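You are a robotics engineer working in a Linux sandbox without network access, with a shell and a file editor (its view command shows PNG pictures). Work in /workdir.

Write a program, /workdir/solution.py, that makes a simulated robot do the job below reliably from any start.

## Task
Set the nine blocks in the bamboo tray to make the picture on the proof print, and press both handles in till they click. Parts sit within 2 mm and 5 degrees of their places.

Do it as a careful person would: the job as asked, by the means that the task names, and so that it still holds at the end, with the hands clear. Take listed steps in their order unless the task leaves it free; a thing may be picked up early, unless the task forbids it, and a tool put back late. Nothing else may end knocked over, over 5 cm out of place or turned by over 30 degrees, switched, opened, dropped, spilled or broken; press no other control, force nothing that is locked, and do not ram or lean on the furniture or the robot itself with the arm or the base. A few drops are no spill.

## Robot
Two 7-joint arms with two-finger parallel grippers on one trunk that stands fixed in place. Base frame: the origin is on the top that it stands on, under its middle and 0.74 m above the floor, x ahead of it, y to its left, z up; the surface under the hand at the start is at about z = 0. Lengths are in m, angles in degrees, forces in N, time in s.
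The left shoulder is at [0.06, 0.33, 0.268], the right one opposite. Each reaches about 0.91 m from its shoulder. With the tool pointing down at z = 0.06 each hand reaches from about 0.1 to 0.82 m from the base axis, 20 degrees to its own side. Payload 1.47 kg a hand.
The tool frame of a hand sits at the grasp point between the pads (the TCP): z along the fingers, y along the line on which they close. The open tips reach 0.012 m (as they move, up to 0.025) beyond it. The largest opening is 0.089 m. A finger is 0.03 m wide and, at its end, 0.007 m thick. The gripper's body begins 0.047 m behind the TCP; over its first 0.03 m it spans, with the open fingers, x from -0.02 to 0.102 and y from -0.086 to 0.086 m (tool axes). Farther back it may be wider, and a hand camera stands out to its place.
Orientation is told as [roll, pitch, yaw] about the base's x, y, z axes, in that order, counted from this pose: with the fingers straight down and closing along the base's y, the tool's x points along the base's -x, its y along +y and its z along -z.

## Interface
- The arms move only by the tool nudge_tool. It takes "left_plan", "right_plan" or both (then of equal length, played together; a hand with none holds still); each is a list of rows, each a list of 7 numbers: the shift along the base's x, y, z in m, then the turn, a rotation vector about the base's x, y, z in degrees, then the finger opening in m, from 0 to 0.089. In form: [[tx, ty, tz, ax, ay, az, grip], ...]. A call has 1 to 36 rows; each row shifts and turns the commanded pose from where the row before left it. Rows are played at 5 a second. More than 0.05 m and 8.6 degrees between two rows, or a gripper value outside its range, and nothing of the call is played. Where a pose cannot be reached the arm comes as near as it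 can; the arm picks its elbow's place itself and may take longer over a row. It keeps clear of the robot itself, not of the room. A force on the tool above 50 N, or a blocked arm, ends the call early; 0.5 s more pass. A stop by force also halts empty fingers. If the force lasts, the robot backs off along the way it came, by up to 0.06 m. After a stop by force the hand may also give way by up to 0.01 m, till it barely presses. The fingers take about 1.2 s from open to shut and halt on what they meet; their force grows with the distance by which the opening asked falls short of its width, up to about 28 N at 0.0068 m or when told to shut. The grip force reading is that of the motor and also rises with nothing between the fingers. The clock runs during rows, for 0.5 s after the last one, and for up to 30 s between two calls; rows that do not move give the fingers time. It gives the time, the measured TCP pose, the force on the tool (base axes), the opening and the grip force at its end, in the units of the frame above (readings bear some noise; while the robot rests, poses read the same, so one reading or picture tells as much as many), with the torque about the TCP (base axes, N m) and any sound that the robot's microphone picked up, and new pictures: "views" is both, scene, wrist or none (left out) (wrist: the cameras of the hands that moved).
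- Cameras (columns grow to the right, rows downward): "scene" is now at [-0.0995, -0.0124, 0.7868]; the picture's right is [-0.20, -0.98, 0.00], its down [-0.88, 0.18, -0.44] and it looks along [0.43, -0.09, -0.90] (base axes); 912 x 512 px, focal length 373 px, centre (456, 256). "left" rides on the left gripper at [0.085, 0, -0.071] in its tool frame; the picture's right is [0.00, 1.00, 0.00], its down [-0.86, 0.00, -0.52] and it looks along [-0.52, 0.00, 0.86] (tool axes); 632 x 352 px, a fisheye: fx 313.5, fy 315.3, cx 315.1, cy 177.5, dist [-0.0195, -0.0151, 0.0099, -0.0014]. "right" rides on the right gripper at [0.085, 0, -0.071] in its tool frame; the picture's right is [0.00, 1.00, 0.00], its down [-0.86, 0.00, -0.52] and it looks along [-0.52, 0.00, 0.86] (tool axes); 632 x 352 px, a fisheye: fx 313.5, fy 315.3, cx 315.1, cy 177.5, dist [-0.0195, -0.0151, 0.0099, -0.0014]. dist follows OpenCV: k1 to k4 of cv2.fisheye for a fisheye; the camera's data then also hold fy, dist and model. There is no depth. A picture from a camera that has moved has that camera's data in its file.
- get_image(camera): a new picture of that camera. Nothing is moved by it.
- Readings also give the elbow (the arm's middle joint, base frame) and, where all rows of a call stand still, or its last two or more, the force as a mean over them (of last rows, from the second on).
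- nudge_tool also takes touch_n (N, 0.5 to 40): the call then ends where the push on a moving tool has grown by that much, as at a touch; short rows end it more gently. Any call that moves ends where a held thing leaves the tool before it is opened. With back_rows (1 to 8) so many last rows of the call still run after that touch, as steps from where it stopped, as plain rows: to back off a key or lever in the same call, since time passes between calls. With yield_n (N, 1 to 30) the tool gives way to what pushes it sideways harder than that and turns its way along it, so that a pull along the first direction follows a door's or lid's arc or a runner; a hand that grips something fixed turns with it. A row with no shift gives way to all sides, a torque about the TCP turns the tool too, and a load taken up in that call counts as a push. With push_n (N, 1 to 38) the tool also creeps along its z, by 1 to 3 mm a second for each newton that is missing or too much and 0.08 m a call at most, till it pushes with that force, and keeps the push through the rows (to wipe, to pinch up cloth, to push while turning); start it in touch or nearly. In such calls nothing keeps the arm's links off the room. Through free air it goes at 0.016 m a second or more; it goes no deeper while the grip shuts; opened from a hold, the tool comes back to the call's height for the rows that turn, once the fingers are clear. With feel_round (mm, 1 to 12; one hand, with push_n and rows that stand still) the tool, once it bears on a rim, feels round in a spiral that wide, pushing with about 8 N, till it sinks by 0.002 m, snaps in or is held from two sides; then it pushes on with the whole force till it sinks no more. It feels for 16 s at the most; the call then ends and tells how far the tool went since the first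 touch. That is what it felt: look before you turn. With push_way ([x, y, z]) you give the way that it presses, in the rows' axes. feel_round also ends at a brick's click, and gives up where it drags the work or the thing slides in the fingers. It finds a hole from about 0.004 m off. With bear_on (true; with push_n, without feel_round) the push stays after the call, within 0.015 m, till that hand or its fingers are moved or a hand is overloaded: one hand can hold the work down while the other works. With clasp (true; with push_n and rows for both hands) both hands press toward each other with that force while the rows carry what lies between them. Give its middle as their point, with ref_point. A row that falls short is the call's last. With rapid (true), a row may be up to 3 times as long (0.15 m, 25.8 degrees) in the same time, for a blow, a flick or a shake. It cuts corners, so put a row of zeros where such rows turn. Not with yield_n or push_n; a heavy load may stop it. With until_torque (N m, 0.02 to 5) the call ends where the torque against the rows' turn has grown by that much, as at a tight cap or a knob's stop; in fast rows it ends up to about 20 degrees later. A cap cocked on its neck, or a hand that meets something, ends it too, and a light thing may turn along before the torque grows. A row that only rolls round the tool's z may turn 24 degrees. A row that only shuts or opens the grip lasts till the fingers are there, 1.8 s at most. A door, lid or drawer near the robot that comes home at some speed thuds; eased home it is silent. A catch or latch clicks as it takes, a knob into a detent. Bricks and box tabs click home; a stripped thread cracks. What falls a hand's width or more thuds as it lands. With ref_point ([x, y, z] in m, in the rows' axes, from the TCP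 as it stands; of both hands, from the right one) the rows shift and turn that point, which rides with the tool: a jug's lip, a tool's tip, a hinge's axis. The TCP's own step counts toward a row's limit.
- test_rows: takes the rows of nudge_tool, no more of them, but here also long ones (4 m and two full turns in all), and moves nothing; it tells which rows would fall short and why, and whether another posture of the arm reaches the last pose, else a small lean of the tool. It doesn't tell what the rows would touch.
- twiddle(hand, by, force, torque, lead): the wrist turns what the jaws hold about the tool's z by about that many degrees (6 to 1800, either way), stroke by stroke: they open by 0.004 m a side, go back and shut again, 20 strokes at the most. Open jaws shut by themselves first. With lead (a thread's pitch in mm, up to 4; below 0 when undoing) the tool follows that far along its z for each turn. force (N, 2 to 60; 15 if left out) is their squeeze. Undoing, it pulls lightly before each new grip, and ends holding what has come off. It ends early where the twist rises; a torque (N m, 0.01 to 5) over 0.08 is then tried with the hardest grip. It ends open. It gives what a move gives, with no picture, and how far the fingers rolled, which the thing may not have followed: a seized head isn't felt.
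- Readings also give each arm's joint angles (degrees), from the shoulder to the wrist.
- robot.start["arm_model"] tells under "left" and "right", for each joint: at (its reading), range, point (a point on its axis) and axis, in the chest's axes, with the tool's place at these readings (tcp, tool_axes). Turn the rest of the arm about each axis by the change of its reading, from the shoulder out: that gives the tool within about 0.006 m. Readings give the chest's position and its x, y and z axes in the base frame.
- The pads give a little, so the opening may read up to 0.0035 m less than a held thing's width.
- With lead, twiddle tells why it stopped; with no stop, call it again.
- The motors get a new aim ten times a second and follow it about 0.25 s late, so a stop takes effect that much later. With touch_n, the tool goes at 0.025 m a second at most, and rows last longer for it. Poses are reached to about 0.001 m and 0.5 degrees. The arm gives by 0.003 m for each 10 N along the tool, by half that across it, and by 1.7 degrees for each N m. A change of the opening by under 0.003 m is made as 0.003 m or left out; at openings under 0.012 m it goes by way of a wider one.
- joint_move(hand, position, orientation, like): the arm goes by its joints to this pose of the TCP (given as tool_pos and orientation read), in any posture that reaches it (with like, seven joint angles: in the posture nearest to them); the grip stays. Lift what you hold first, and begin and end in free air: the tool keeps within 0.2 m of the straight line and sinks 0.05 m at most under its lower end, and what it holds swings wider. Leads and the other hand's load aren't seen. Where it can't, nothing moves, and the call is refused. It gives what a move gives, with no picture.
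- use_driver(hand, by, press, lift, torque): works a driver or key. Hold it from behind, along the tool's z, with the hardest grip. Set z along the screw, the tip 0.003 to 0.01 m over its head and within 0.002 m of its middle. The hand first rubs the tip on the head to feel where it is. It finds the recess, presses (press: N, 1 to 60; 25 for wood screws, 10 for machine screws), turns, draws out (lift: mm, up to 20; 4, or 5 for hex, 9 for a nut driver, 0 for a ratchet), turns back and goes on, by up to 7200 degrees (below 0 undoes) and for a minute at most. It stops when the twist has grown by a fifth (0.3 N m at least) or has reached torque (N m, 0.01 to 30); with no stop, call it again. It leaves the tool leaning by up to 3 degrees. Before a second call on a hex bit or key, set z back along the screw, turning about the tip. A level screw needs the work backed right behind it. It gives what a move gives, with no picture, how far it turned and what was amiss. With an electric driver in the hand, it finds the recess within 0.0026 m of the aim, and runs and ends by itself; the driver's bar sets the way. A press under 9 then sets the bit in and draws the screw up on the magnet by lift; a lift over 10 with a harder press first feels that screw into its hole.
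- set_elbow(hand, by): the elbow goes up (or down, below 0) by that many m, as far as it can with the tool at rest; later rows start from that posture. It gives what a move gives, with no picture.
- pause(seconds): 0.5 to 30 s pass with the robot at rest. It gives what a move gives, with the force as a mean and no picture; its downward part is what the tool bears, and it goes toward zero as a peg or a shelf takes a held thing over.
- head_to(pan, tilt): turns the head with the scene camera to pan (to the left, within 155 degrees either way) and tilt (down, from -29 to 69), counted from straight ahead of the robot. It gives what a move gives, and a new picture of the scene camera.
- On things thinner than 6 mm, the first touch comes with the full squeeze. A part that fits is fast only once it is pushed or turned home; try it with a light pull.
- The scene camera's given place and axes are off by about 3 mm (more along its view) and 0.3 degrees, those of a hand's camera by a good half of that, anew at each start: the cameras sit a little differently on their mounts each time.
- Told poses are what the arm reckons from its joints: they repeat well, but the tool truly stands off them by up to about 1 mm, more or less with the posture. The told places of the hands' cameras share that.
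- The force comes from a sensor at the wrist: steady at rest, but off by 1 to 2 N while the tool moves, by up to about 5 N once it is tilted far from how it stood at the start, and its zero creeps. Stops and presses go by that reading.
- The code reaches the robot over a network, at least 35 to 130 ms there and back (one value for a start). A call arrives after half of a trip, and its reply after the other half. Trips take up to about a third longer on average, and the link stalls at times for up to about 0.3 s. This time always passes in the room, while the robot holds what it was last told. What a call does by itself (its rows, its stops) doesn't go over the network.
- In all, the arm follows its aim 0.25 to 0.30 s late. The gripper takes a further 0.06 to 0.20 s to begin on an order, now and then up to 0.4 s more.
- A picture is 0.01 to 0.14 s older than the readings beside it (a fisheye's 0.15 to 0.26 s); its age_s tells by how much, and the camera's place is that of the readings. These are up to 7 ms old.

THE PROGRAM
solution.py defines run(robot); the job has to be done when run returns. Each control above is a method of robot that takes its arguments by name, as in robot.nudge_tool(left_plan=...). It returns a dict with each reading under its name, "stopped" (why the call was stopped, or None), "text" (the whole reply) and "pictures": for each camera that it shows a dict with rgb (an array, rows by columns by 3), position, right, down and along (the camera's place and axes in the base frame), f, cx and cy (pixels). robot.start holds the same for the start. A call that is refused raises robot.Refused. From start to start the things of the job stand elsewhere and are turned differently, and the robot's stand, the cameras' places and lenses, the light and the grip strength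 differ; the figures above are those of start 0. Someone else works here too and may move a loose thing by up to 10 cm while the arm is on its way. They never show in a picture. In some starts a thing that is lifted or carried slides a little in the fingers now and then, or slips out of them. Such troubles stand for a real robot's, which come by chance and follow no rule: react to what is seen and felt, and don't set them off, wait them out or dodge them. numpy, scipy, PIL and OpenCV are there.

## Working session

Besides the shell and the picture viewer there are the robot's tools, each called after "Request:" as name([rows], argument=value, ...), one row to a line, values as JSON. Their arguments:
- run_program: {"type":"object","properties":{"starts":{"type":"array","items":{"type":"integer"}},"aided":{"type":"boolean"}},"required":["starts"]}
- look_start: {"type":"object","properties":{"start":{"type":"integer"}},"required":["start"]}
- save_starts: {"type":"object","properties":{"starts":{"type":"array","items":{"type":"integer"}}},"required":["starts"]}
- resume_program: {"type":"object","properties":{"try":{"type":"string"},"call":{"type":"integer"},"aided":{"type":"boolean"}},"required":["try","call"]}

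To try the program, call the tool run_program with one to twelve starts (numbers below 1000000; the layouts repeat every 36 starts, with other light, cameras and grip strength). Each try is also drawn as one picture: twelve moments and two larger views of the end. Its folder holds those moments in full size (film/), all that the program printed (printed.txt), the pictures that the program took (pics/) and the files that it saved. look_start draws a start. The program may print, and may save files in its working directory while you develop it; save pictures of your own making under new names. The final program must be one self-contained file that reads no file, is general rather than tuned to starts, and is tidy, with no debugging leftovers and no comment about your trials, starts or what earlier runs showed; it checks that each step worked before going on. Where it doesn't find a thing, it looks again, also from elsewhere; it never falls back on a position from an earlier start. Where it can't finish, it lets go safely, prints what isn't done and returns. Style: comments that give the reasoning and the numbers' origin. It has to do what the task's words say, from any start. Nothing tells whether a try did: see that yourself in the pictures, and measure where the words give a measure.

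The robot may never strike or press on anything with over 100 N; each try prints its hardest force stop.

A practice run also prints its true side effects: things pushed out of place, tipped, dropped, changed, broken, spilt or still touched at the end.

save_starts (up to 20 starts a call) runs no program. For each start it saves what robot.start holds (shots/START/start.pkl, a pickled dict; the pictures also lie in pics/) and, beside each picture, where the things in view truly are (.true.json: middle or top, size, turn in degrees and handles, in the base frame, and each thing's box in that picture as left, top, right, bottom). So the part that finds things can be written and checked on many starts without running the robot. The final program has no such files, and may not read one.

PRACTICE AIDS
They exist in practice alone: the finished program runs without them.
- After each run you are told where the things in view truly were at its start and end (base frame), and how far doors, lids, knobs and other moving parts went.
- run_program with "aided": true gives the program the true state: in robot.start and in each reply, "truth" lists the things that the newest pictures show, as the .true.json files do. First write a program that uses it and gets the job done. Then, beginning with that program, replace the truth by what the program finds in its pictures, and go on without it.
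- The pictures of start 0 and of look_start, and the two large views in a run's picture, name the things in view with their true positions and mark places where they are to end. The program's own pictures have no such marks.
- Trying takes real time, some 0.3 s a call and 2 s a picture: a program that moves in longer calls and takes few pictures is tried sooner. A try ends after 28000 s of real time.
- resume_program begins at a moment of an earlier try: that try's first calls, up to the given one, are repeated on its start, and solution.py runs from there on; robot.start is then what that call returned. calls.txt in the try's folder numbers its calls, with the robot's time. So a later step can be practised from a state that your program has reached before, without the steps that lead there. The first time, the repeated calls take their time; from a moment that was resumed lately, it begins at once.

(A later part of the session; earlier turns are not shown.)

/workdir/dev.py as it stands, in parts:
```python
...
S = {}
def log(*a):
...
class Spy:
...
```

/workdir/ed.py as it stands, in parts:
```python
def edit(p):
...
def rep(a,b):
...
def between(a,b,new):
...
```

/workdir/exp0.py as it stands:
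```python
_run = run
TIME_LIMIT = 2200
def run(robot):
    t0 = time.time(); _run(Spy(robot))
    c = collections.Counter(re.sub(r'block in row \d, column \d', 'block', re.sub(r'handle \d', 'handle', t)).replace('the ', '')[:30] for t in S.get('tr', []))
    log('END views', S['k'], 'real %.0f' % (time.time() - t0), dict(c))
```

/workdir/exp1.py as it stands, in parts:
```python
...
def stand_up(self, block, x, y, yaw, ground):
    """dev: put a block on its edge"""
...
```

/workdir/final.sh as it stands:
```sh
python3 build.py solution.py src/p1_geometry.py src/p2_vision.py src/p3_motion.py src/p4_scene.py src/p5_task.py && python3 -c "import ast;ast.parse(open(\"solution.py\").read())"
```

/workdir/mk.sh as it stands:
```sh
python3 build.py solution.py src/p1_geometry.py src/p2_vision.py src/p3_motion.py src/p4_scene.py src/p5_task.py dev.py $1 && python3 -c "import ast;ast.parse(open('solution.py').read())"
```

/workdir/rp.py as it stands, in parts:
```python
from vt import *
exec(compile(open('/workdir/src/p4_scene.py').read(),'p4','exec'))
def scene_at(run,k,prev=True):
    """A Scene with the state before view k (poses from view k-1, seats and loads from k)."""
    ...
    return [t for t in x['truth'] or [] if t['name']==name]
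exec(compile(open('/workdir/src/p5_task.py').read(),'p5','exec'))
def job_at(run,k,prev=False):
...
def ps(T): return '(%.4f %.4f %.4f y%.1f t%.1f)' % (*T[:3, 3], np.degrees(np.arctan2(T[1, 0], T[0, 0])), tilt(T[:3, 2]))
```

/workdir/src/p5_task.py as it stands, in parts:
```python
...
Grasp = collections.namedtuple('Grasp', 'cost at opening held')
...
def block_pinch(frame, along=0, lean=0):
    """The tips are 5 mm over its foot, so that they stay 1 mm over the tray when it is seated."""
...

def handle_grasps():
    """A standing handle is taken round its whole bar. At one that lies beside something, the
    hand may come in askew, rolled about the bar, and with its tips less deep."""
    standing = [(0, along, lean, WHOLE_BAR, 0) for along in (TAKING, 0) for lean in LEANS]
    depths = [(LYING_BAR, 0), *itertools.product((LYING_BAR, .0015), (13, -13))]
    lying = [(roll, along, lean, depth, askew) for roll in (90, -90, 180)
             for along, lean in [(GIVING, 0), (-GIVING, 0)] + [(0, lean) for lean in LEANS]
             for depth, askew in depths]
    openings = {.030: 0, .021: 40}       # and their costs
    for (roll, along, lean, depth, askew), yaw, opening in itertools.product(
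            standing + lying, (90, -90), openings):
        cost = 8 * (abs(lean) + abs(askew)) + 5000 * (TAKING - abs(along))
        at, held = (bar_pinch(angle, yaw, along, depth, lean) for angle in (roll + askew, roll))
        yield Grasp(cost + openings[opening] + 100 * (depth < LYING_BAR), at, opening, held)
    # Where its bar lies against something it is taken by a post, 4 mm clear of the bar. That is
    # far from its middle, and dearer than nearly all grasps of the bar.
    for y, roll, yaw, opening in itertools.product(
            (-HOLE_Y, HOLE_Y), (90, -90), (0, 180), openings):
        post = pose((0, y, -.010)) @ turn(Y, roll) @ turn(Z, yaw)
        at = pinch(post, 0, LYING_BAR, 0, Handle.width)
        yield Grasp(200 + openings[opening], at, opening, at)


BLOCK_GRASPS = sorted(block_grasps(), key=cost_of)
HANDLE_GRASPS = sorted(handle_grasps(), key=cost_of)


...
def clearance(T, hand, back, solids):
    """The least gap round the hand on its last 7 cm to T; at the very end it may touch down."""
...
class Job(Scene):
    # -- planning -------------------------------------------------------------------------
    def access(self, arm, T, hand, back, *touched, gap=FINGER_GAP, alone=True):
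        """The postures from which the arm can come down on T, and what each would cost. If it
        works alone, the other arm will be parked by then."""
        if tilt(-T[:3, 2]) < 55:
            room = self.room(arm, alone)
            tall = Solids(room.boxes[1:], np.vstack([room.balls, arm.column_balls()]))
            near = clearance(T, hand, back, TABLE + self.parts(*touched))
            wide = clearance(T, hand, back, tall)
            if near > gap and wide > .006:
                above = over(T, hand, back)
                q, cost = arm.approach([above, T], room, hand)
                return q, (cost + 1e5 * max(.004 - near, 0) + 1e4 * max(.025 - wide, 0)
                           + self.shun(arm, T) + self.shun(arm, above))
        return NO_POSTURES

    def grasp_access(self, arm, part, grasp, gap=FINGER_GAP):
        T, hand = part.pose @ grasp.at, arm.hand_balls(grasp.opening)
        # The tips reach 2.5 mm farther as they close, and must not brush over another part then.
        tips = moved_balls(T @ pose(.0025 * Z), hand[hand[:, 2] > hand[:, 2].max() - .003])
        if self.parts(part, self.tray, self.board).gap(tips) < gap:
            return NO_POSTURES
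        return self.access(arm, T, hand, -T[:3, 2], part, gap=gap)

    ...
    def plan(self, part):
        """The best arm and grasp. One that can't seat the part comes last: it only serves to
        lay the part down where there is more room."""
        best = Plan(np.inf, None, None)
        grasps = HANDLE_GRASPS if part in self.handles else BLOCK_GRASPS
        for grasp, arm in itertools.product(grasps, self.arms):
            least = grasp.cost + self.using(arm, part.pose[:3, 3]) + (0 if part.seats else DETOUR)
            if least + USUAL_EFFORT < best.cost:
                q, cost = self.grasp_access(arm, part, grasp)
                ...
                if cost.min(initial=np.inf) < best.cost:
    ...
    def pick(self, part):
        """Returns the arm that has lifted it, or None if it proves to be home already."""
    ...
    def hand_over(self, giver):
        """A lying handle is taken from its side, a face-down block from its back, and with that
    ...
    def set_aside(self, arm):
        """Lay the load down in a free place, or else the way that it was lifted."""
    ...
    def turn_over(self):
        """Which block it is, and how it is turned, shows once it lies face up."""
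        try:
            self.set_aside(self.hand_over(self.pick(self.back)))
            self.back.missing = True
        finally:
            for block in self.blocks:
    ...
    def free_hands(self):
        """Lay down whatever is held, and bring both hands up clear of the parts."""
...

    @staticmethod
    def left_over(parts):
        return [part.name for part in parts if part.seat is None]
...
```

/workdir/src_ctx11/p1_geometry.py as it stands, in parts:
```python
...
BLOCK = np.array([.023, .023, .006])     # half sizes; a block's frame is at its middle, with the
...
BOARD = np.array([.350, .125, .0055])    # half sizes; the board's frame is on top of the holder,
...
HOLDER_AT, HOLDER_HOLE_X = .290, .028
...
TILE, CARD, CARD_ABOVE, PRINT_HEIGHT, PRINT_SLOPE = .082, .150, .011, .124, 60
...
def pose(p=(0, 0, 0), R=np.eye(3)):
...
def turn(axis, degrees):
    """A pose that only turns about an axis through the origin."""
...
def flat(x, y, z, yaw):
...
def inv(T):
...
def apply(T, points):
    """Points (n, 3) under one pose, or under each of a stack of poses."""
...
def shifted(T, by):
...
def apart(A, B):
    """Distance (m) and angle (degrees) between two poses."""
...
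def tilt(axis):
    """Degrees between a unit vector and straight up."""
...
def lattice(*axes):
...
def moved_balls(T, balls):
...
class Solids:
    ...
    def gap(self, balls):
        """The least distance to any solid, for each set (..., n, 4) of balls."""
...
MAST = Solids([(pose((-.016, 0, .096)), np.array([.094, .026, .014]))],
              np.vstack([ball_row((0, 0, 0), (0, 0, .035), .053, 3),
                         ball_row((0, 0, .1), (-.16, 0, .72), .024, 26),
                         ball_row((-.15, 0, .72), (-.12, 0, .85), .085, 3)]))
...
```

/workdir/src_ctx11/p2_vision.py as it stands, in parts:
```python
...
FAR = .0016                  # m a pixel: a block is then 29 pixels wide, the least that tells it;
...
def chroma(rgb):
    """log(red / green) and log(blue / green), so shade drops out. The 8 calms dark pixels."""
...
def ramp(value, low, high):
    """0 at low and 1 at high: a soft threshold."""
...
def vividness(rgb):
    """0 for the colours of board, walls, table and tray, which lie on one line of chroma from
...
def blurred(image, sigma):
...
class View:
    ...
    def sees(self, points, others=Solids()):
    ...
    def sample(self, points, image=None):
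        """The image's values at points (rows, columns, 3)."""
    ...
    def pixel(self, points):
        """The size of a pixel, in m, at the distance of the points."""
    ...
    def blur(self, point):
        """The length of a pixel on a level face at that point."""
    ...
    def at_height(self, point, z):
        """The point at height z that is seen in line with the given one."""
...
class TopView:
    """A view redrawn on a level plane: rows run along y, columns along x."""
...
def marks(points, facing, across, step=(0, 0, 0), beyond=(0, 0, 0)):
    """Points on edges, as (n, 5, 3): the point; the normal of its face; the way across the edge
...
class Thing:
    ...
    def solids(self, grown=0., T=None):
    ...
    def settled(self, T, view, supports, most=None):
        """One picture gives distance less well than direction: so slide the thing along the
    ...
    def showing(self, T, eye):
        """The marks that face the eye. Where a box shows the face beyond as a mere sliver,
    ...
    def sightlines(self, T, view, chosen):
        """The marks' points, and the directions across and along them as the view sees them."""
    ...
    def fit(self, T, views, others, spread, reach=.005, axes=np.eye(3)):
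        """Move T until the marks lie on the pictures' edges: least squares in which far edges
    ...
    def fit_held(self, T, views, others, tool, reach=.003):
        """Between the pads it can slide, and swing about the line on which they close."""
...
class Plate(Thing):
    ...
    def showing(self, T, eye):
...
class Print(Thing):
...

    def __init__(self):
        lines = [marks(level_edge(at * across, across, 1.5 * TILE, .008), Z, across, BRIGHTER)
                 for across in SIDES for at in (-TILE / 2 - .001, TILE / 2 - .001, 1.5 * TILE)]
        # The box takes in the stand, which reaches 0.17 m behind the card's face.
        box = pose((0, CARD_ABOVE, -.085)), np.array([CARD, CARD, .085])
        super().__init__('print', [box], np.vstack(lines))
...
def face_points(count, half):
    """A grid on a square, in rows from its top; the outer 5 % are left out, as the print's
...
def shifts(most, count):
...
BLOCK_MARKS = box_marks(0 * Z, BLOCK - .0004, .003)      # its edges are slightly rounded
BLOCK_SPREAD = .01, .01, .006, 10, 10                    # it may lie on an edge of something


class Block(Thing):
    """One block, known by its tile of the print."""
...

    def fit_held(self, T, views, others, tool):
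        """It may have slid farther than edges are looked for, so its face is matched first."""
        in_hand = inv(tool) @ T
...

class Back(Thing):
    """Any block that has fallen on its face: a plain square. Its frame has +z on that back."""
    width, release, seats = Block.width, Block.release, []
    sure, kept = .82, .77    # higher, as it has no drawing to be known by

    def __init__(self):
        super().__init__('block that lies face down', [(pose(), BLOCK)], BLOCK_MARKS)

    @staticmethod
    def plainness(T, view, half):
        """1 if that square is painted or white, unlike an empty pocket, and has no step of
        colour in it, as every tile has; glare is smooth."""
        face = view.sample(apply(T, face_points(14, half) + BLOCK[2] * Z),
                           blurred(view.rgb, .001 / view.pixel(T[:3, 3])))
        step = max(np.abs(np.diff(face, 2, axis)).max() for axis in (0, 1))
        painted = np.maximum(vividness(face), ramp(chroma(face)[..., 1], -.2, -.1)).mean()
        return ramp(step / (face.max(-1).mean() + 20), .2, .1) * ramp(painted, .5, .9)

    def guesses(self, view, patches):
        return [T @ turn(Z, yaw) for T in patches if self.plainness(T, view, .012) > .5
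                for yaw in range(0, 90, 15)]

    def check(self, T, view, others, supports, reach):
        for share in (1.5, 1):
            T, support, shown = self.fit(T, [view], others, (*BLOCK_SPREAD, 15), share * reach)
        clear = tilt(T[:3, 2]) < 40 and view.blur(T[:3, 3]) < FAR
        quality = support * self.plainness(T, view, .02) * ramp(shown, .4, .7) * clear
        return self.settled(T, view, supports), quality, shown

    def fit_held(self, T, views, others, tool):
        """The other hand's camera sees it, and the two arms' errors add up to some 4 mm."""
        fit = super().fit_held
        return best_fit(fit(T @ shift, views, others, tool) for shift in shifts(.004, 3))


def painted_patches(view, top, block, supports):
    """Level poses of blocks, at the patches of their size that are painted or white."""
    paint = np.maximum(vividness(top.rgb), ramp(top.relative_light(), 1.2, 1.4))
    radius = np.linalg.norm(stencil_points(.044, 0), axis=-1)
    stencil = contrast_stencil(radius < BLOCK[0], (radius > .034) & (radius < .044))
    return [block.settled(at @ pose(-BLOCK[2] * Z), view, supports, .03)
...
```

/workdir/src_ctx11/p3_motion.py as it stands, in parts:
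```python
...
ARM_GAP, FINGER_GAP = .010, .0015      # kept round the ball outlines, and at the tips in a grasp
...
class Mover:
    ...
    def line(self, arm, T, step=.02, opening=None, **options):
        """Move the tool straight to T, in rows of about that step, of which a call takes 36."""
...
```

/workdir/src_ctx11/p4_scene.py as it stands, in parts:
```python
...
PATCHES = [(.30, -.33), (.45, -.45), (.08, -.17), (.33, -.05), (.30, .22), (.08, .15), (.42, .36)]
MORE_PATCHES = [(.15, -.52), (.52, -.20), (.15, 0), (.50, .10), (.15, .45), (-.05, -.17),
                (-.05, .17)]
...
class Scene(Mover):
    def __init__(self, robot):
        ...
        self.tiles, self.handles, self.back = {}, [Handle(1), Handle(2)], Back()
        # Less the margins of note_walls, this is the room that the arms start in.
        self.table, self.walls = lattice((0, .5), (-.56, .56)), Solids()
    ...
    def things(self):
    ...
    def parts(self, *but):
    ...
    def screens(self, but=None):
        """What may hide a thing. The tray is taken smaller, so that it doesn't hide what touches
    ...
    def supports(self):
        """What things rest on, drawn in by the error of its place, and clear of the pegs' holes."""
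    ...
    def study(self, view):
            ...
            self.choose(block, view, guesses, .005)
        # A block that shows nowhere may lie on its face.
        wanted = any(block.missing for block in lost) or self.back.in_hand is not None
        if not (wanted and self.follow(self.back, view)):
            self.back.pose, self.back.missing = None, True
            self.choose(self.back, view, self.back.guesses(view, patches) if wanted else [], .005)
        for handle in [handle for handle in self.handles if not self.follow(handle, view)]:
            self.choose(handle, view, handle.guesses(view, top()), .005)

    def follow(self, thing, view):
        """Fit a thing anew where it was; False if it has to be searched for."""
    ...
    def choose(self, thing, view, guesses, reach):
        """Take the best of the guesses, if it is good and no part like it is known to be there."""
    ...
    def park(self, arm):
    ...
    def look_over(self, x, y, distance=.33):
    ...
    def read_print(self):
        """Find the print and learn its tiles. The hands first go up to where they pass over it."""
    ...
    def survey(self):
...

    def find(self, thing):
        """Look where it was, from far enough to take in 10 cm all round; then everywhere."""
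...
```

```bash
cd /workdir && cat > e13.py <<'EOF'
import sys; sys.path.insert(0,'.')
from ed import *
edit('src/p2_vision.py')
between('class Back(Thing):', '    def fit_held(self, T, views, others, tool):\n        """The other hand', '''class Back(Thing):
    """Any block that has fallen on its face, and so is a plain square, or that stands on its edge.
    Its frame has +z on the side that is up."""
    width, release, seats = Block.width, Block.release, []
    sure, kept = .82, .77    # higher, as it has no drawing to be known by

    @staticmethod
    def plainness(T, view, points):
        """1 if that face is painted or white, unlike an empty pocket, and has no step of
        colour in it, as every tile has; glare is smooth."""
        face = view.sample(apply(T, points), blurred(view.rgb, .001 / view.pixel(T[:3, 3])))
        step = max(np.abs(np.diff(face, 2, axis)).max() for axis in (0, 1))
        painted = np.maximum(vividness(face), ramp(chroma(face)[..., 1], -.2, -.1)).mean()
        return ramp(step / (face.max(-1).mean() + 20), .2, .1) * ramp(painted, .5, .9)

    def __init__(self):
        super().__init__('block that does not lie face up', [(pose(), BLOCK)], BLOCK_MARKS)

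    def guesses(self, view, patches):
        middle = face_points(14, .012) + BLOCK[2] * Z
        return [T @ turn(Z, yaw) for T in patches if self.plainness(T, view, middle) > .5
                for yaw in range(0, 90, 15)]

    def steep_outlines(self, view, place):
        """The three steep poses round a place that have most steps of colour along their edges."""
        offsets, found = shifts(.012, 9)[:, :3, 3], []
        for yaw, slope in lattice(range(0, 360, 15), (45, 60, 75, 90)):
            T = flat(*view.at_height(place, BLOCK[0] + BOARD[2]), yaw) @ turn(X, slope)
            points, side, _ = self.sightlines(T, view, self.marks[self.showing(T, view.eye)][::2])
            a, b = (view.sample(offsets[:, None] + points + way * side) for way in (-.002, .002))
            score = ramp(np.linalg.norm(a - b, axis=-1) / (a.mean(-1) + 60), .03, .2).mean(1)
            found.append((score.max(), shifted(T, offsets[score.argmax()])))
        return [T for _, T in sorted(found, key=lambda entry: -entry[0])[:3]]

    def steep_guesses(self, view, places, others, supports):
        """Other things have such outlines too. But a block shows its plain back or its plain
        upper edge, and doesn't reach into anything."""
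        upper = lattice(np.linspace(-.019, .019, 14), [BLOCK[1]], (-.002, 0, .002))
        faces = upper.reshape(14, 3, 3), face_points(14, .02) + BLOCK[2] * Z
        for place in places[view.sees(places) & (view.pixel(places) < FAR)]:
            for T in self.steep_outlines(view, place):
                T = self.settled(self.check(T, view, others, supports, .005)[0], view, supports, .03)
                plain = max(self.plainness(T, view, face) for face in faces)
                if plain > .5 and others.gap(moved_balls(T, self.outline)) > -.005:
                    yield T

    def check(self, T, view, others, supports, reach):
        steep = tilt(T[:3, 2]) > STEEP
        for share in (1.5, 1):
            T, support, shown = self.fit(T, [view], others, (*BLOCK_SPREAD, 15), share * reach)
        clear = steep == (tilt(T[:3, 2]) > STEEP) and view.blur(T[:3, 3]) < FAR
        plain = 1 if steep else self.plainness(T, view, face_points(14, .02) + BLOCK[2] * Z)
        return self.settled(T, view, supports), support * plain * ramp(shown, .4, .7) * clear, shown

''')
rep('''    @staticmethod
    def plainness(T, view, points):''', '''    def __init__(self):
        super().__init__('block that does not lie face up', [(pose(), BLOCK)], BLOCK_MARKS)

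    @staticmethod
    def plainness(T, view, points):''')
rep('''ramp(painted, .5, .9)

    def __init__(self):
        super().__init__('block that does not lie face up', [(pose(), BLOCK)], BLOCK_MARKS)
''', '''ramp(painted, .5, .9)
''')
rep('''BLOCK_SPREAD = .01, .01, .006, 10, 10                    # it may lie on an edge of something
''', '''BLOCK_SPREAD = .01, .01, .006, 10, 10                    # it may lie on an edge of something
STEEP = 40                                               # tipped by more, it leans or stands
''')
edit('src/p4_scene.py')
rep('''        # A block that shows nowhere may lie on its face.
        wanted = any(block.missing for block in lost) or self.back.in_hand is not None
        if not (wanted and self.follow(self.back, view)):
            self.back.pose, self.back.missing = None, True
            self.choose(self.back, view, self.back.guesses(view, patches) if wanted else [], .005)
''', '''        # A block that shows nowhere may lie on its face, or stand on its edge.
        wanted = any(block.missing for block in lost) or self.back.in_hand is not None
        if not (wanted and self.follow(self.back, view)):
            self.back.pose, self.back.missing = None, True
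            self.choose(self.back, view, self.back_guesses(view, patches) if wanted else [], .005)
''')
rep('''    def follow(self, thing, view):''', '''    def back_guesses(self, view, patches):
        """One that leans on the print doesn't stand out as a patch, so all its foot is tried."""
        guesses = self.back.guesses(view, patches)
        if self.edges_too:
            foot = lattice(np.arange(-.13, .14, .02), [-1.5 * TILE], [2 * BLOCK[2]])
            places = np.vstack([apply(self.print.pose, foot)] + [T[:3, 3] for T in patches])
            guesses += self.back.steep_guesses(view, places, self.screens(), self.supports())
        return guesses

    def follow(self, thing, view):''')
rep('''        # Less the margins of note_walls''', '''        self.edges_too = False               # whether blocks are looked for on their edges
        # Less the margins of note_walls''')
between('    def find(self, thing):', None, '''    def search(self, thing):
        """Look where it was, from far enough to take in 10 cm all round; then everywhere."""
        places = PATCHES + MORE_PATCHES
        if thing.pose is not None:
            last = thing.pose[:2, 3]
            places = [last, last] + sorted(places, key=lambda place: np.linalg.norm(place - last))
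        for place in places:
            # A block may be the one that lies face down, which is found in the search for it.
            face_down = thing is self.back or thing in self.blocks and not self.back.missing
            if thing.missing and not face_down:
                self.look_over(*place, .3)

    def find(self, thing):
        """The search for a block on its edge is slow and less sure, so it comes last."""
        self.search(thing)
        if thing in self.blocks and thing.missing and self.back.missing:
            self.edges_too = True
            self.search(thing)
            self.edges_too = not self.back.missing
        return not thing.missing
''')
edit('src/p5_task.py')
rep('''def handle_grasps():''', '''def edge_grasps():
    """A block on its edge is taken from between its top and one face, a little nearer to the face:
    the hand leans by under 50 degrees both as it takes the block and as it lays it flat."""
    for face, yaw, way in itertools.product((0, 180), range(0, 360, 90), (1, -1)):
        at = block_pinch(turn(Y, face) @ turn(Z, yaw), -.008 * way, 42 * way)
        yield Grasp(0, at, .060, at)


def handle_grasps():''')
rep('''HANDLE_GRASPS = sorted(handle_grasps(), key=cost_of)
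''', '''EDGE_GRASPS = list(edge_grasps())
HANDLE_GRASPS = sorted(handle_grasps(), key=cost_of)


def on_edge(part):
    return not isinstance(part, Handle) and tilt(part.pose[:3, 2]) > STEEP
''')
rep('''    def access(self, arm, T, hand, back, *touched, gap=FINGER_GAP, alone=True):
        """The postures from which the arm can come down on T, and what each would cost. If it
        works alone, the other arm will be parked by then."""''', '''    def access(self, arm, T, hand, back, *touched, gap=FINGER_GAP, alone=True, leeway=0):
        """The postures from which the arm can come down on T, and what each would cost. If it
        works alone, the other arm will be parked by then. Leeway is the last bit of the way,
        on which it may enter the margins round the tall things."""''')
rep('''            wide = clearance(T, hand, back, tall)''', '''            wide = clearance(shifted(T, leeway * back), hand, back, tall)''')
rep('''        return self.access(arm, T, hand, -T[:3, 2], part, gap=gap)''', '''        # A block that leans on the print lies within the 11 mm that are kept round that.
        return self.access(arm, T, hand, -T[:3, 2], part, gap=gap, leeway=.015 * on_edge(part))''')
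rep('''        grasps = HANDLE_GRASPS if part in self.handles else BLOCK_GRASPS
''', '''        grasps = (HANDLE_GRASPS if part in self.handles else
                  EDGE_GRASPS if on_edge(part) else BLOCK_GRASPS)
''')
rep('''        """Which block it is, and how it is turned, shows once it lies face up."""
        try:
            self.set_aside(self.hand_over(self.pick(self.back)))
            self.back.missing = True
''', '''        """Which block it is, and how it is turned, shows once it lies face up. One that stands
        on its edge is first laid flat, either way up."""
        try:
            arm = self.pick(self.back)
            self.set_aside(arm if on_edge(self.back) else self.hand_over(arm))
            self.back.missing, self.edges_too = True, False
''')
EOF
python3 e13.py && diff -r src src_ctx11 | grep -c . && awk 'length>100' src/*.py
cat > t_steep2.py <<'EOF'
from rp import *
run = sys.argv[1]; ims = []
for k in map(int, sys.argv[2:]):
    s, v, x, N = scene_at(run, k, False); t0 = time.time(); s.edges_too = True
    s.back.pose, s.back.missing = None, True
    steep = [t for t in x['truth'] if 'block' in t['name'] and 30 < t['tilt'] < 150]
    top = TopView(v, .022, s.print.solids())
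    G = s.back_guesses(v, painted_patches(v, top, s.back, s.supports()))
    out = [s.check(s.back, T, v, .005) for T in G]
    s.choose(s.back, v, G, .005)
    print('view', k, '%.1fs' % (time.time() - t0), len(out), [t['name'][:6] for t in steep if v.sees(np.array([t['centre']]))[0]], 'FOUND' * (not s.back.missing))
    seen = []
    for T, q, shown in sorted(out, key=lambda o: -o[1]):
        if any(apart(T, U)[0] < .012 for U in seen) or len(seen) > 3 or q < .6: continue
        seen.append(T)
        t = min([t for t in x['truth'] if 'block' in t['name']], key=lambda t: np.linalg.norm(t['centre'] - T[:3, 3]))
        print('   q %.2f shown %.2f' % (q, shown), ps(T), t['name'][:6], t['tilt'], np.round((T[:3, 3] - t['centre']) * 1e3), '*' * bool(t in steep and np.linalg.norm(t['centre'] - T[:3, 3]) < .015))
EOF
ls runs/044_start151 | head -80 | tr '\n' ' '; export OMP_NUM_THREADS=1; python3 t_steep2.py 044_start151 $(seq 8 45) 2>&1 | cut -c1-130
```

```text
148
                T = self.settled(self.check(T, view, others, supports, .005)[0], view, supports, .03)
calls.txt film film.png jm.pkl log.txt pics printed.txt solution.py v000.pkl v001.pkl v002.pkl v003.pkl v004.pkl v005.pkl v006.pkl v007.pkl v008.pkl v009.pkl v010.pkl v011.pkl v012.pkl v013.pkl v014.pkl v015.pkl v016.pkl v017.pkl v018.pkl v019.pkl v020.pkl v021.pkl v022.pkl v023.pkl v024.pkl v025.pkl v026.pkl v027.pkl v028.pkl v029.pkl v030.pkl v031.pkl v032.pkl v033.pkl v034.pkl view 8 2.2s 16 [] 
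view 9 3.7s 28 [] 
   q 0.72 shown 0.71 (0.2698 0.3285 0.0364 y127.4 t91.2) white  0 [15.  7. 19.] 
view 10 4.9s 44 [] 
view 11 5.6s 75 [] 
view 12 3.7s 42 ['pink p'] 
view 13 4.7s 79 ['pink p'] 
view 14 3.0s 30 ['pink p'] 
view 15 1.4s 14 ['pink p'] 
view 16 2.8s 30 ['pink p'] FOUND
   q 0.98 shown 1.00 (0.3266 0.2155 0.0351 y-50.1 t76.1) pink p 90 [-3. -3.  1.] *
view 17 5.8s 25 ['yellow'] FOUND
   q 0.94 shown 1.00 (0.4921 0.0653 0.0226 y-87.5 t56.3) yellow 124 [0. 0. 1.] *
view 18 5.1s 48 ['pink p'] FOUND
   q 0.84 shown 1.00 (0.3301 0.2198 0.0344 y130.2 t90.1) pink p 90 [0. 1. 0.] *
view 19 3.7s 50 ['pink p'] FOUND
   q 0.99 shown 1.00 (0.3331 0.2234 0.0357 y130.2 t76.9) pink p 90 [3. 4. 2.] *
   q 0.92 shown 0.75 (0.2664 -0.0079 0.0446 y-1.4 t48.1) purple 0 [ 0. 19. 16.] 
view 20 5.3s 61 ['pink p'] FOUND
   q 0.93 shown 1.00 (0.3295 0.2205 0.0341 y-50.8 t89.3) pink p 90 [-1.  2.  0.] *
   q 0.60 shown 0.85 (0.2332 0.3130 0.0350 y-89.0 t78.1) white  0 [-22.  -8.  18.] 
view 21 5.4s 22 ['yellow'] FOUND
   q 0.93 shown 1.00 (0.4918 0.0654 0.0227 y-87.7 t56.2) yellow 124 [-0.  0.  1.] *
view 22 5.0s 47 ['pink p'] FOUND
   q 0.97 shown 1.00 (0.3301 0.2198 0.0343 y130.1 t90.3) pink p 90 [0. 1. 0.] *
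view 23 3.4s 37 [] 
   q 0.78 shown 0.71 (0.2694 -0.0029 0.0498 y-4.0 t63.6) purple 0 [ 3. 24. 21.] 
   q 0.77 shown 0.75 (0.2155 0.2778 0.0361 y-91.8 t67.7) orange 0 [-1. 46. 19.] 
view 24 5.3s 58 ['yellow', 'pink p'] FOUND
   q 0.91 shown 1.00 (0.3297 0.2192 0.0338 y130.2 t90.3) pink p 90 [-0.  0. -0.] *
   q 0.90 shown 0.89 (0.4922 0.0646 0.0222 y-87.6 t55.8) yellow 124 [ 0. -0.  0.] *
view 25 11.1s 83 ['yellow', 'pink p'] FOUND
   q 0.87 shown 0.78 (0.4918 0.0660 0.0227 y-87.6 t55.9) yellow 124 [-0.  1.  1.] *
view 26 6.7s 52 ['yellow'] FOUND
   q 0.88 shown 1.00 (0.4917 0.0658 0.0223 y-87.7 t55.5) yellow 124 [-0.  1.  0.] *
view 27 4.9s 26 ['yellow', 'pink p'] FOUND
   q 0.98 shown 1.00 (0.4897 0.0652 0.0234 y-87.8 t66.8) yellow 124 [-2.  0.  1.] *
   q 0.94 shown 0.88 (0.3290 0.2196 0.0340 y-51.2 t90.3) pink p 90 [-1.  1.  0.] *
   q 0.67 shown 0.95 (0.4838 0.0200 0.0247 y88.9 t74.5) yellow 124 [ -8. -45.   3.] 
view 28 6.0s 40 ['yellow'] FOUND
   q 0.97 shown 1.00 (0.4914 0.0644 0.0226 y-87.5 t56.9) yellow 124 [-1. -1.  1.] *
view 29 7.2s 74 ['pink p'] FOUND
   q 0.90 shown 1.00 (0.3303 0.2198 0.0341 y130.2 t90.5) pink p 90 [0. 1. 0.] *
   q 0.68 shown 1.00 (0.2973 0.2243 0.0333 y-54.2 t48.0) pink p 90 [-33.   5.  -1.] 
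view 30 7.8s 79 ['pink p'] FOUND
   q 0.88 shown 1.00 (0.3303 0.2206 0.0339 y129.4 t90.3) pink p 90 [ 0.  2. -0.] *
   q 0.79 shown 1.00 (0.3140 0.1960 0.0327 y-44.8 t43.4) pink p 90 [-16. -23.  -1.] 
view 31 6.5s 70 ['yellow', 'pink p'] FOUND
   q 0.93 shown 1.00 (0.3290 0.2201 0.0340 y-50.3 t90.0) pink p 90 [-1.  1.  0.] *
view 32 9.4s 80 ['yellow', 'pink p'] FOUND
   q 0.96 shown 1.00 (0.3277 0.2191 0.0343 y-50.5 t90.0) pink p 90 [-2.  0.  0.] *
   q 0.62 shown 1.00 (0.3614 0.2138 0.0330 y126.7 t48.9) pink p 90 [31. -5. -1.] 
view 33 6.3s 49 ['yellow', 'pink p'] FOUND
   q 0.91 shown 1.00 (0.3287 0.2184 0.0341 y128.9 t90.4) pink p 90 [-1. -1.  0.] *
view 34 4.4s 42 ['pink p'] FOUND
   q 0.93 shown 1.00 (0.3305 0.2182 0.0342 y-50.3 t89.6) pink p 90 [ 1. -1.  0.] *
Traceback (most recent call last):
  File "/workdir/t_steep2.py", line 4, in <module>
    s, v, x, N = scene_at(run, k, False); t0 = time.time(); s.edges_too = True
                 ~~~~~~~~^^^^^^^^^^^^^^^
  File "/workdir/rp.py", line 5, in scene_at
    v,x=lv(run,k); p=pickle.load(open(f'/workdir/runs/{run}/v{max(k-1,0):03d}.pkl','rb')) if prev else x
        ~~^^^^^^^
  File "/workdir/vt.py", line 41, in lv
    x=pickle.load(open(f'runs/{run}/v{k:03d}.pkl','rb')); x['pic']['rgb']=cv2.imdecode(x['pic']['rgb'],1)
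                  ~~~~^^^^^^^^^^^^^^^^^^^^^^^^^^^^^^^^^
FileNotFoundError: [Errno 2] No such file or directory: 'runs/044_start151/v035.pkl'
```

```bash
cd /workdir && cat > e14.py <<'EOF'
import sys; sys.path.insert(0,'.')
from ed import *
edit('src/p2_vision.py')
between('    def steep_guesses(self', '    def check(self, T, view, others, supports, reach):\n        steep', '''    def steep_guesses(self, view, places, others, supports):
        """Bits of other things make such outlines too. But a block shows whole, with its plain
        back or its plain upper edge, and doesn't reach into anything."""
        upper = lattice(np.linspace(-.019, .019, 14), [BLOCK[1]], (-.002, 0, .002))
        faces = upper.reshape(14, 3, 3), face_points(14, .02) + BLOCK[2] * Z
        for place in places[view.sees(places) & (view.pixel(places) < FAR)]:
            for T in self.steep_outlines(view, place):
                T, _, shown = self.check(T, view, others, supports, .005)
                T = self.settled(T, view, supports, .03)
                plain = max(self.plainness(T, view, face) for face in faces)
                if shown > .85 and plain > .5 and others.gap(moved_balls(T, self.outline)) > -.005:
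                    yield T

''')
EOF
python3 e14.py; awk 'length>100' src/*.py; export OMP_NUM_THREADS=1; python3 t_steep2.py 044_start151 $(seq 9 2 33) 2>&1 | cut -c1-130 | grep -v '^view.*[^D]$' | head -50; sed -n 1,200p dev.py
```

```text
view 17 5.7s 22 ['yellow'] FOUND
   q 0.94 shown 1.00 (0.4921 0.0653 0.0226 y-87.5 t56.3) yellow 124 [0. 0. 1.] *
view 19 5.0s 45 ['pink p'] FOUND
   q 0.99 shown 1.00 (0.3331 0.2234 0.0357 y130.2 t76.9) pink p 90 [3. 4. 2.] *
view 21 5.4s 21 ['yellow'] FOUND
   q 0.93 shown 1.00 (0.4918 0.0654 0.0227 y-87.7 t56.2) yellow 124 [-0.  0.  1.] *
view 27 7.3s 25 ['yellow', 'pink p'] FOUND
   q 0.98 shown 1.00 (0.4897 0.0652 0.0234 y-87.8 t66.8) yellow 124 [-2.  0.  1.] *
   q 0.94 shown 0.88 (0.3290 0.2196 0.0340 y-51.2 t90.3) pink p 90 [-1.  1.  0.] *
   q 0.67 shown 0.95 (0.4838 0.0200 0.0247 y88.9 t74.5) yellow 124 [ -8. -45.   3.] 
view 29 7.2s 73 ['pink p'] FOUND
   q 0.90 shown 1.00 (0.3303 0.2198 0.0341 y130.2 t90.5) pink p 90 [0. 1. 0.] *
   q 0.68 shown 1.00 (0.2973 0.2243 0.0333 y-54.2 t48.0) pink p 90 [-33.   5.  -1.] 
view 31 8.0s 68 ['yellow', 'pink p'] FOUND
   q 0.93 shown 1.00 (0.3290 0.2201 0.0340 y-50.3 t90.0) pink p 90 [-1.  1.  0.] *
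view 33 6.2s 49 ['yellow', 'pink p'] FOUND
   q 0.91 shown 1.00 (0.3287 0.2184 0.0341 y128.9 t90.4) pink p 90 [-1. -1.  0.] *

# ======================= development hooks (not part of the final program) =======================
import pickle, time, sys
np.set_printoptions(precision=3, suppress=True, linewidth=220)
LOG = open('log.txt', 'w')
COL = 'blue white yellow green red orange teal purple pink'.split()
S = {}
def log(*a):
    print('%6.1f' % S.get('t', 0), *a, file=LOG, flush=True)
def dd(A, B): return np.round(difference(A, B) * [1e3, 1e3, 1e3, 57.3, 57.3, 57.3], 1)
def short(t):
    n = t.name
    return COL[(int(n[13]) - 1) * 3 + int(n[-1]) - 1] if n.startswith('block in') else 'back' if 'face' in n else n
def yw(T): return np.degrees(np.arctan2(-T[0, 1], T[1, 1]))
def ps(T): return '(%.4f %.4f %.4f y%.1f t%.1f)' % (*T[:3, 3], yw(T), tilt(T[:3, 2]))
def truth_err(t, T):
    tr = S.get('truth') or []
    key = {'print': None, 'tray': 'bamboo tray', 'board': None}.get(t.name, 'tray handle' if 'handle' in t.name else short(t) + ' picture block')
    c = [x for x in tr if x['name'] == key or short(t) == 'back' and 'block' in x['name']]
    if not c: return ''
    x = min(c, key=lambda x: np.linalg.norm(x['centre'] - T[:3, 3]))
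    e = (T[:3, 3] - x['centre'] - (.008 * Z if t.name == 'tray' else 0)) * 1e3
    return 'err %.1f %.1f %.1f yaw %.1f tilt %.0f' % (*e, (yw(T) - x['yaw'] + 90) % 180 - 90, x['tilt'])
class Spy:
    def __init__(self, robot): self.r = robot; self.start = robot.start; self.Refused = robot.Refused
    def __getattr__(self, control):
        def f(**a):
            S['n'] = S.get('n', 0) + 1
            try: r = getattr(self.r, control)(**a)
            except self.Refused as e:
                if control == 'joint_move':
                    h = a['hand'] + '_joint angles'; S.setdefault('jm', []).append((a['hand'], S['last'][h], a['like'], None, str(e), 0))
                    log('  REFUSED', S['n'], a['hand'], str(e)[:22], 'from', S['last'][h], 'like', np.round(a['like']))
                else: log('  REFUSED', S['n'], control, e)
                raise
            if r.get('truth'): S['truth'] = r['truth']
            if control == 'get_image': return r
            if control == 'joint_move':
                h = a['hand'] + '_joint angles'; dq = np.abs(np.subtract(r[h], a['like'])).max()
                S.setdefault('jm', []).append((a['hand'], S['last'][h] if 'last' in S else None, a['like'], r[h], r['stopped'], r['time'] - S.get('t', 0)))
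                pickle.dump(S['jm'], open('jm.pkl', 'wb'))
                if dq > 20 and not r['stopped']: log('  POSTURE', S['n'], a['hand'], 'from', S['last'][h], 'like', np.round(a['like']), 'got', r[h], '%.1fs' % (r['time'] - S['t']))
            S['t'] = r['time']; S['last'] = r
            extra = [l for l in r['text'].split('\n') if 'heard' in l or 'short' in l]
            if (r['stopped'] and 'as much as was asked' not in str(r['stopped'])) or extra:
                log('  CALL', S['n'], control, extra, str(r['stopped'])[:110], r['left_tool_pos'], r['right_tool_pos'], *([r['left_ft_force'], r['right_ft_force']] if 'snap' in r['text'] else []))
            return r
        return f
_take = Scene.take_in
def take_in(self, arm, picture):
    k = S['k'] = S.get('k', -1) + 1
    before = {t: (t.pose, t.missing) for t in self.things}; t0 = time.process_time()
    v = _take(self, arm, picture); v.k = k
    ch = []
    for t in self.things:
        p, m = before.get(t, (None, True))
        if t.missing and not m: ch.append('LOST ' + short(t))
        elif not t.missing and t.in_hand is None and t.seat is None and (m or p is None or apart(p, t.pose)[0] > .006):
            ch.append(('found ' if m else 'MOVED %.0f ' % (1e3 * apart(p, t.pose)[0])) + short(t) + ps(t.pose) + truth_err(t, t.pose))
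    log('view', k, 'call', S.get('n', 0), arm.side, 'eye', v.eye, '%.1fs' % (time.process_time() - t0), *ch)
    pickle.dump(dict(pic={a: (cv2.imencode('.png', b)[1] if a == 'rgb' else b) for a, b in picture.items()}, gains=self.gains[arm], offset=self.offsets[arm], side=arm.side, tool=arm.tool, width=arm.width,
                     blocked=(v.blocked.boxes, v.blocked.balls), truth=S.get('truth'),
                     things={short(t): (t.pose, t.missing, t.in_hand, t.seat) for t in self.things}), open('v%03d.pkl' % k, 'wb'))
    return v
Scene.take_in = take_in
_init = Trouble.__init__
def tinit(self, *a):
    Exception.__init__(self, *a); log('  TROUBLE', *a); S.setdefault('tr', []).append(str(a[0]))
Trouble.__init__ = tinit; Slip.__init__ = tinit
def wrap(name, before=None, after=None):
    f = getattr(Job, name)
    def g(self, *a, **k):
        if before: before(self, *a)
        r = f(self, *a, **k)
        if after: after(self, r, *a)
        return r
    setattr(Job, name, g)
def gs(g): return 'cost %.0f yaw %.0f lean %.0f at %s open %.3f' % (g.cost, np.degrees(np.arctan2(g.at[1, 1], g.at[0, 1])), tilt(-g.at[:3, 2]), g.at[:3, 3], g.opening)
wrap('pick', before=lambda s, p: log('== PICK', short(p)))
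wrap('close_on', before=lambda s, a, p, g: log('  close_on', a.side, short(p), ps(p.pose), truth_err(p, p.pose), gs(g)), after=lambda s, r, a, p, g: abs(a.width - p.width) > .0008 and log('  held width', a.width))
wrap('touch_down', after=lambda s, r, a, T, b: log('  touch z %.4f' % a.tool[2, 3], 'off', dd(T, a.tool), 'F', a.force, S['last']['stopped'] is not None))
def _lb(s, a, *v): S['ih'] = a.load.in_hand
wrap('fit_load', before=_lb, after=lambda s, r, a, *v: log('  in hand change', dd(S['ih'], a.load.in_hand), truth_err(a.load, a.load.pose), 'tray', ps(s.tray.pose)))
def _off(s, r, a, *h):
    p = a.load; log('  OFF', min((dd(p.pose, s.tray.pose @ pose(p.depth * Z) @ q) for q in p.seats), key=lambda d: np.abs(d).sum()))
wrap('sight_block', after=_off); wrap('sight_handle', after=_off)
wrap('finger_on', after=lambda s, r, p, *a: S.setdefault('proud', []).append(round(1e3 * r[1], 1)))
wrap('drag_free', before=lambda s, p: log('  DRAG', short(p), ps(p.pose), truth_err(p, p.pose)), after=lambda s, r, p: log('  dragged to', ps(p.pose)))
wrap('note_seat', before=lambda s, p, seat: log('  SEAT' if seat is not None else '  UNSEAT', short(p), truth_err(p, s.tray.pose @ seat) if seat is not None else ''))
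wrap('drops_in', after=lambda s, r, a, seat: log('  drops in', r))
wrap('inspect', before=lambda s: (log('== INSPECT'), S.update(proud=[])), after=lambda s, r: log('  PROUD', np.array(S['proud'])))
wrap('hold_tray', after=lambda s, r, a, seat: log('  HOLD jut %.0f' % (1e3 * (abs((inv(s.board.pose) @ s.tray.pose @ seat)[1, 3]) - BOARD[1])), a.side, ps(a.tool), a.force))
wrap('hand_over', before=lambda s, a: log('  HANDOVER from', a.side), after=lambda s, r, a: log('  handed; width', r.width, 'F', r.force))
wrap('set_aside', before=lambda s, a: log('  SET ASIDE', short(a.load)))
wrap('press', before=lambda s, a: S.update(f0=a.force, p0=a.tool[:3, 3], t0=s.time))
wrap('press_home', before=lambda s, a, p, q: log('  PRESS', ps(p.pose), truth_err(p, p.pose)))
```

```bash
cd /workdir && cat > exp_edge2.py <<'EOF'
EOF
sed -n '1,/self.line(arm, arm.aim @ pose(-.04/p' exp_edge.py > exp_edge2.py && cat >> exp_edge2.py <<'EOF'
_run3 = run
def run(robot):
    spy = Spy(robot); self = Job(spy)
    self.read_print(); self.survey()
    rng = np.random.default_rng(int(abs(robot.start['right_tool_pos'][0]) * 1e4))
    done = 0
    for b in rng.permutation(self.blocks):
        if done == 2: break
        for _ in range(200):
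            x, y = rng.uniform((.18, -.4), (.5, .4))
            on = np.abs(apply(inv(self.board.pose), np.array([x, y, 0]))[:2] + (HOLDER_AT, 0)) - BOARD[:2]
            ball = np.array([[x, y, .03, .05]])
            if (self.parts(self.board) + MAST).gap(ball) > 0 and abs(on.max()) > .03: break
        try: stand_up(self, b, x, y, rng.uniform(0, 360), .011 * (on.max() < 0)); done += 1
        except (Trouble, Slip) as e: self.free_hands()
    for arm in self.arms: self.park(arm)
    self.look_over(.33, 0, .4)
    log('STOOD', [(t['name'][:6], t['centre'], t.get('tilt')) for t in S['truth'] if 'block' in t['name'] and t['tilt'] > 20])
    for arm in self.arms: self.park(arm)
    r = robot.nudge_tool(left_plan=[[0, 0, 0, 0, 0, 0, .089]] * 8, right_plan=[[0, 0, 0, 0, 0, 0, .089]] * 8)
    r['pictures'] = {s: robot.get_image(camera=s)['pictures'][s] for s in ('left', 'right')}
    r['arm_model'] = robot.start['arm_model']; robot.start = r
    _run3(robot)
TIME_LIMIT = 3500
EOF
cat exp0.py exp_res.py > exp1.py; sh mk.sh exp1.py
```

```text
(no output)
```

Request:
resume_program(try="042_start151", call=181, aided=true)

```text
start 151: the program ran to its end; ended at 2277 s after 1084 calls; force stops 0; side effects: none; picture: runs/045_start151/film.png
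truly, at the start (base frame, m): bamboo tray middle [0.326, -0.027, 0.019], turned -90.0 degrees; blue picture block middle [0.332, -0.391, 0.013], turned 171.0 degrees; white picture block middle [0.255, 0.321, 0.017], turned -48.0 degrees; yellow picture block middle [0.43, 0.199, 0.017], turned -119.0 degrees; green picture block middle [0.188, -0.294, 0.015], turned 15.0 degrees; red picture block middle [0.353, 0.313, 0.017], turned 145.0 degrees; orange picture block middle [0.216, 0.232, 0.017], turned 76.0 degrees; teal picture block middle [0.434, -0.195, 0.017], turned -162.0 degrees; purple picture block middle [0.088, 0.147, 0.006], turned -13.0 degrees; pink picture block middle [0.334, 0.198, 0.017], turned 144.0 degrees; tray handle middle [0.147, -0.162, 0.007], turned 4.0 degrees; tray handle middle [0.403, -0.299, 0.018], turned -177.0 degrees; proof print middle [0.59, 0.017, 0.133], turned -87.0 degrees; picture work board middle [0.321, -0.027, 0.011], turned -90.0 degrees; white printed t-shirt middle [0.236, 0.666, 0.024], its own corners (two of the hem, then the upper outer ends) [[0.229, 0.695, 0.001], [0.217, 0.673, 0.001], [0.259, 0.616, 0.001], [0.155, 0.682, 0.007]], the middle of its top edge [0.297, 0.666, 0.01], 23% lying open
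truly, at the end (base frame, m): bamboo tray middle [0.326, -0.027, 0.019], turned -90.0 degrees; blue picture block middle [0.386, 0.033, 0.029], turned -90.0 degrees; white picture block middle [0.385, -0.027, 0.029], turned -90.0 degrees; yellow picture block middle [0.386, -0.087, 0.029], turned -90.0 degrees; green picture block middle [0.326, 0.033, 0.029], turned -90.0 degrees; red picture block middle [0.326, -0.027, 0.029], turned -89.0 degrees; orange picture block middle [0.326, -0.087, 0.029], turned -90.0 degrees; teal picture block middle [0.266, 0.033, 0.029], turned -90.0 degrees; purple picture block middle [0.266, -0.027, 0.029], turned -90.0 degrees; pink picture block middle [0.266, -0.087, 0.029], turned -90.0 degrees; tray handle middle [0.147, -0.162, 0.007], turned 4.0 degrees; tray handle middle [0.403, -0.299, 0.018], turned -177.0 degrees
resumed [0.4425, 0.1051, 0.2257] [0.2703, -0.3602, 0.4] None ['chest axes', 'truth', 'pictures', 'arm_model']
Not done: it is taking too long.
Not in place: block in row 3, column 1; block in row 3, column 2; handle 1; handle 2
```

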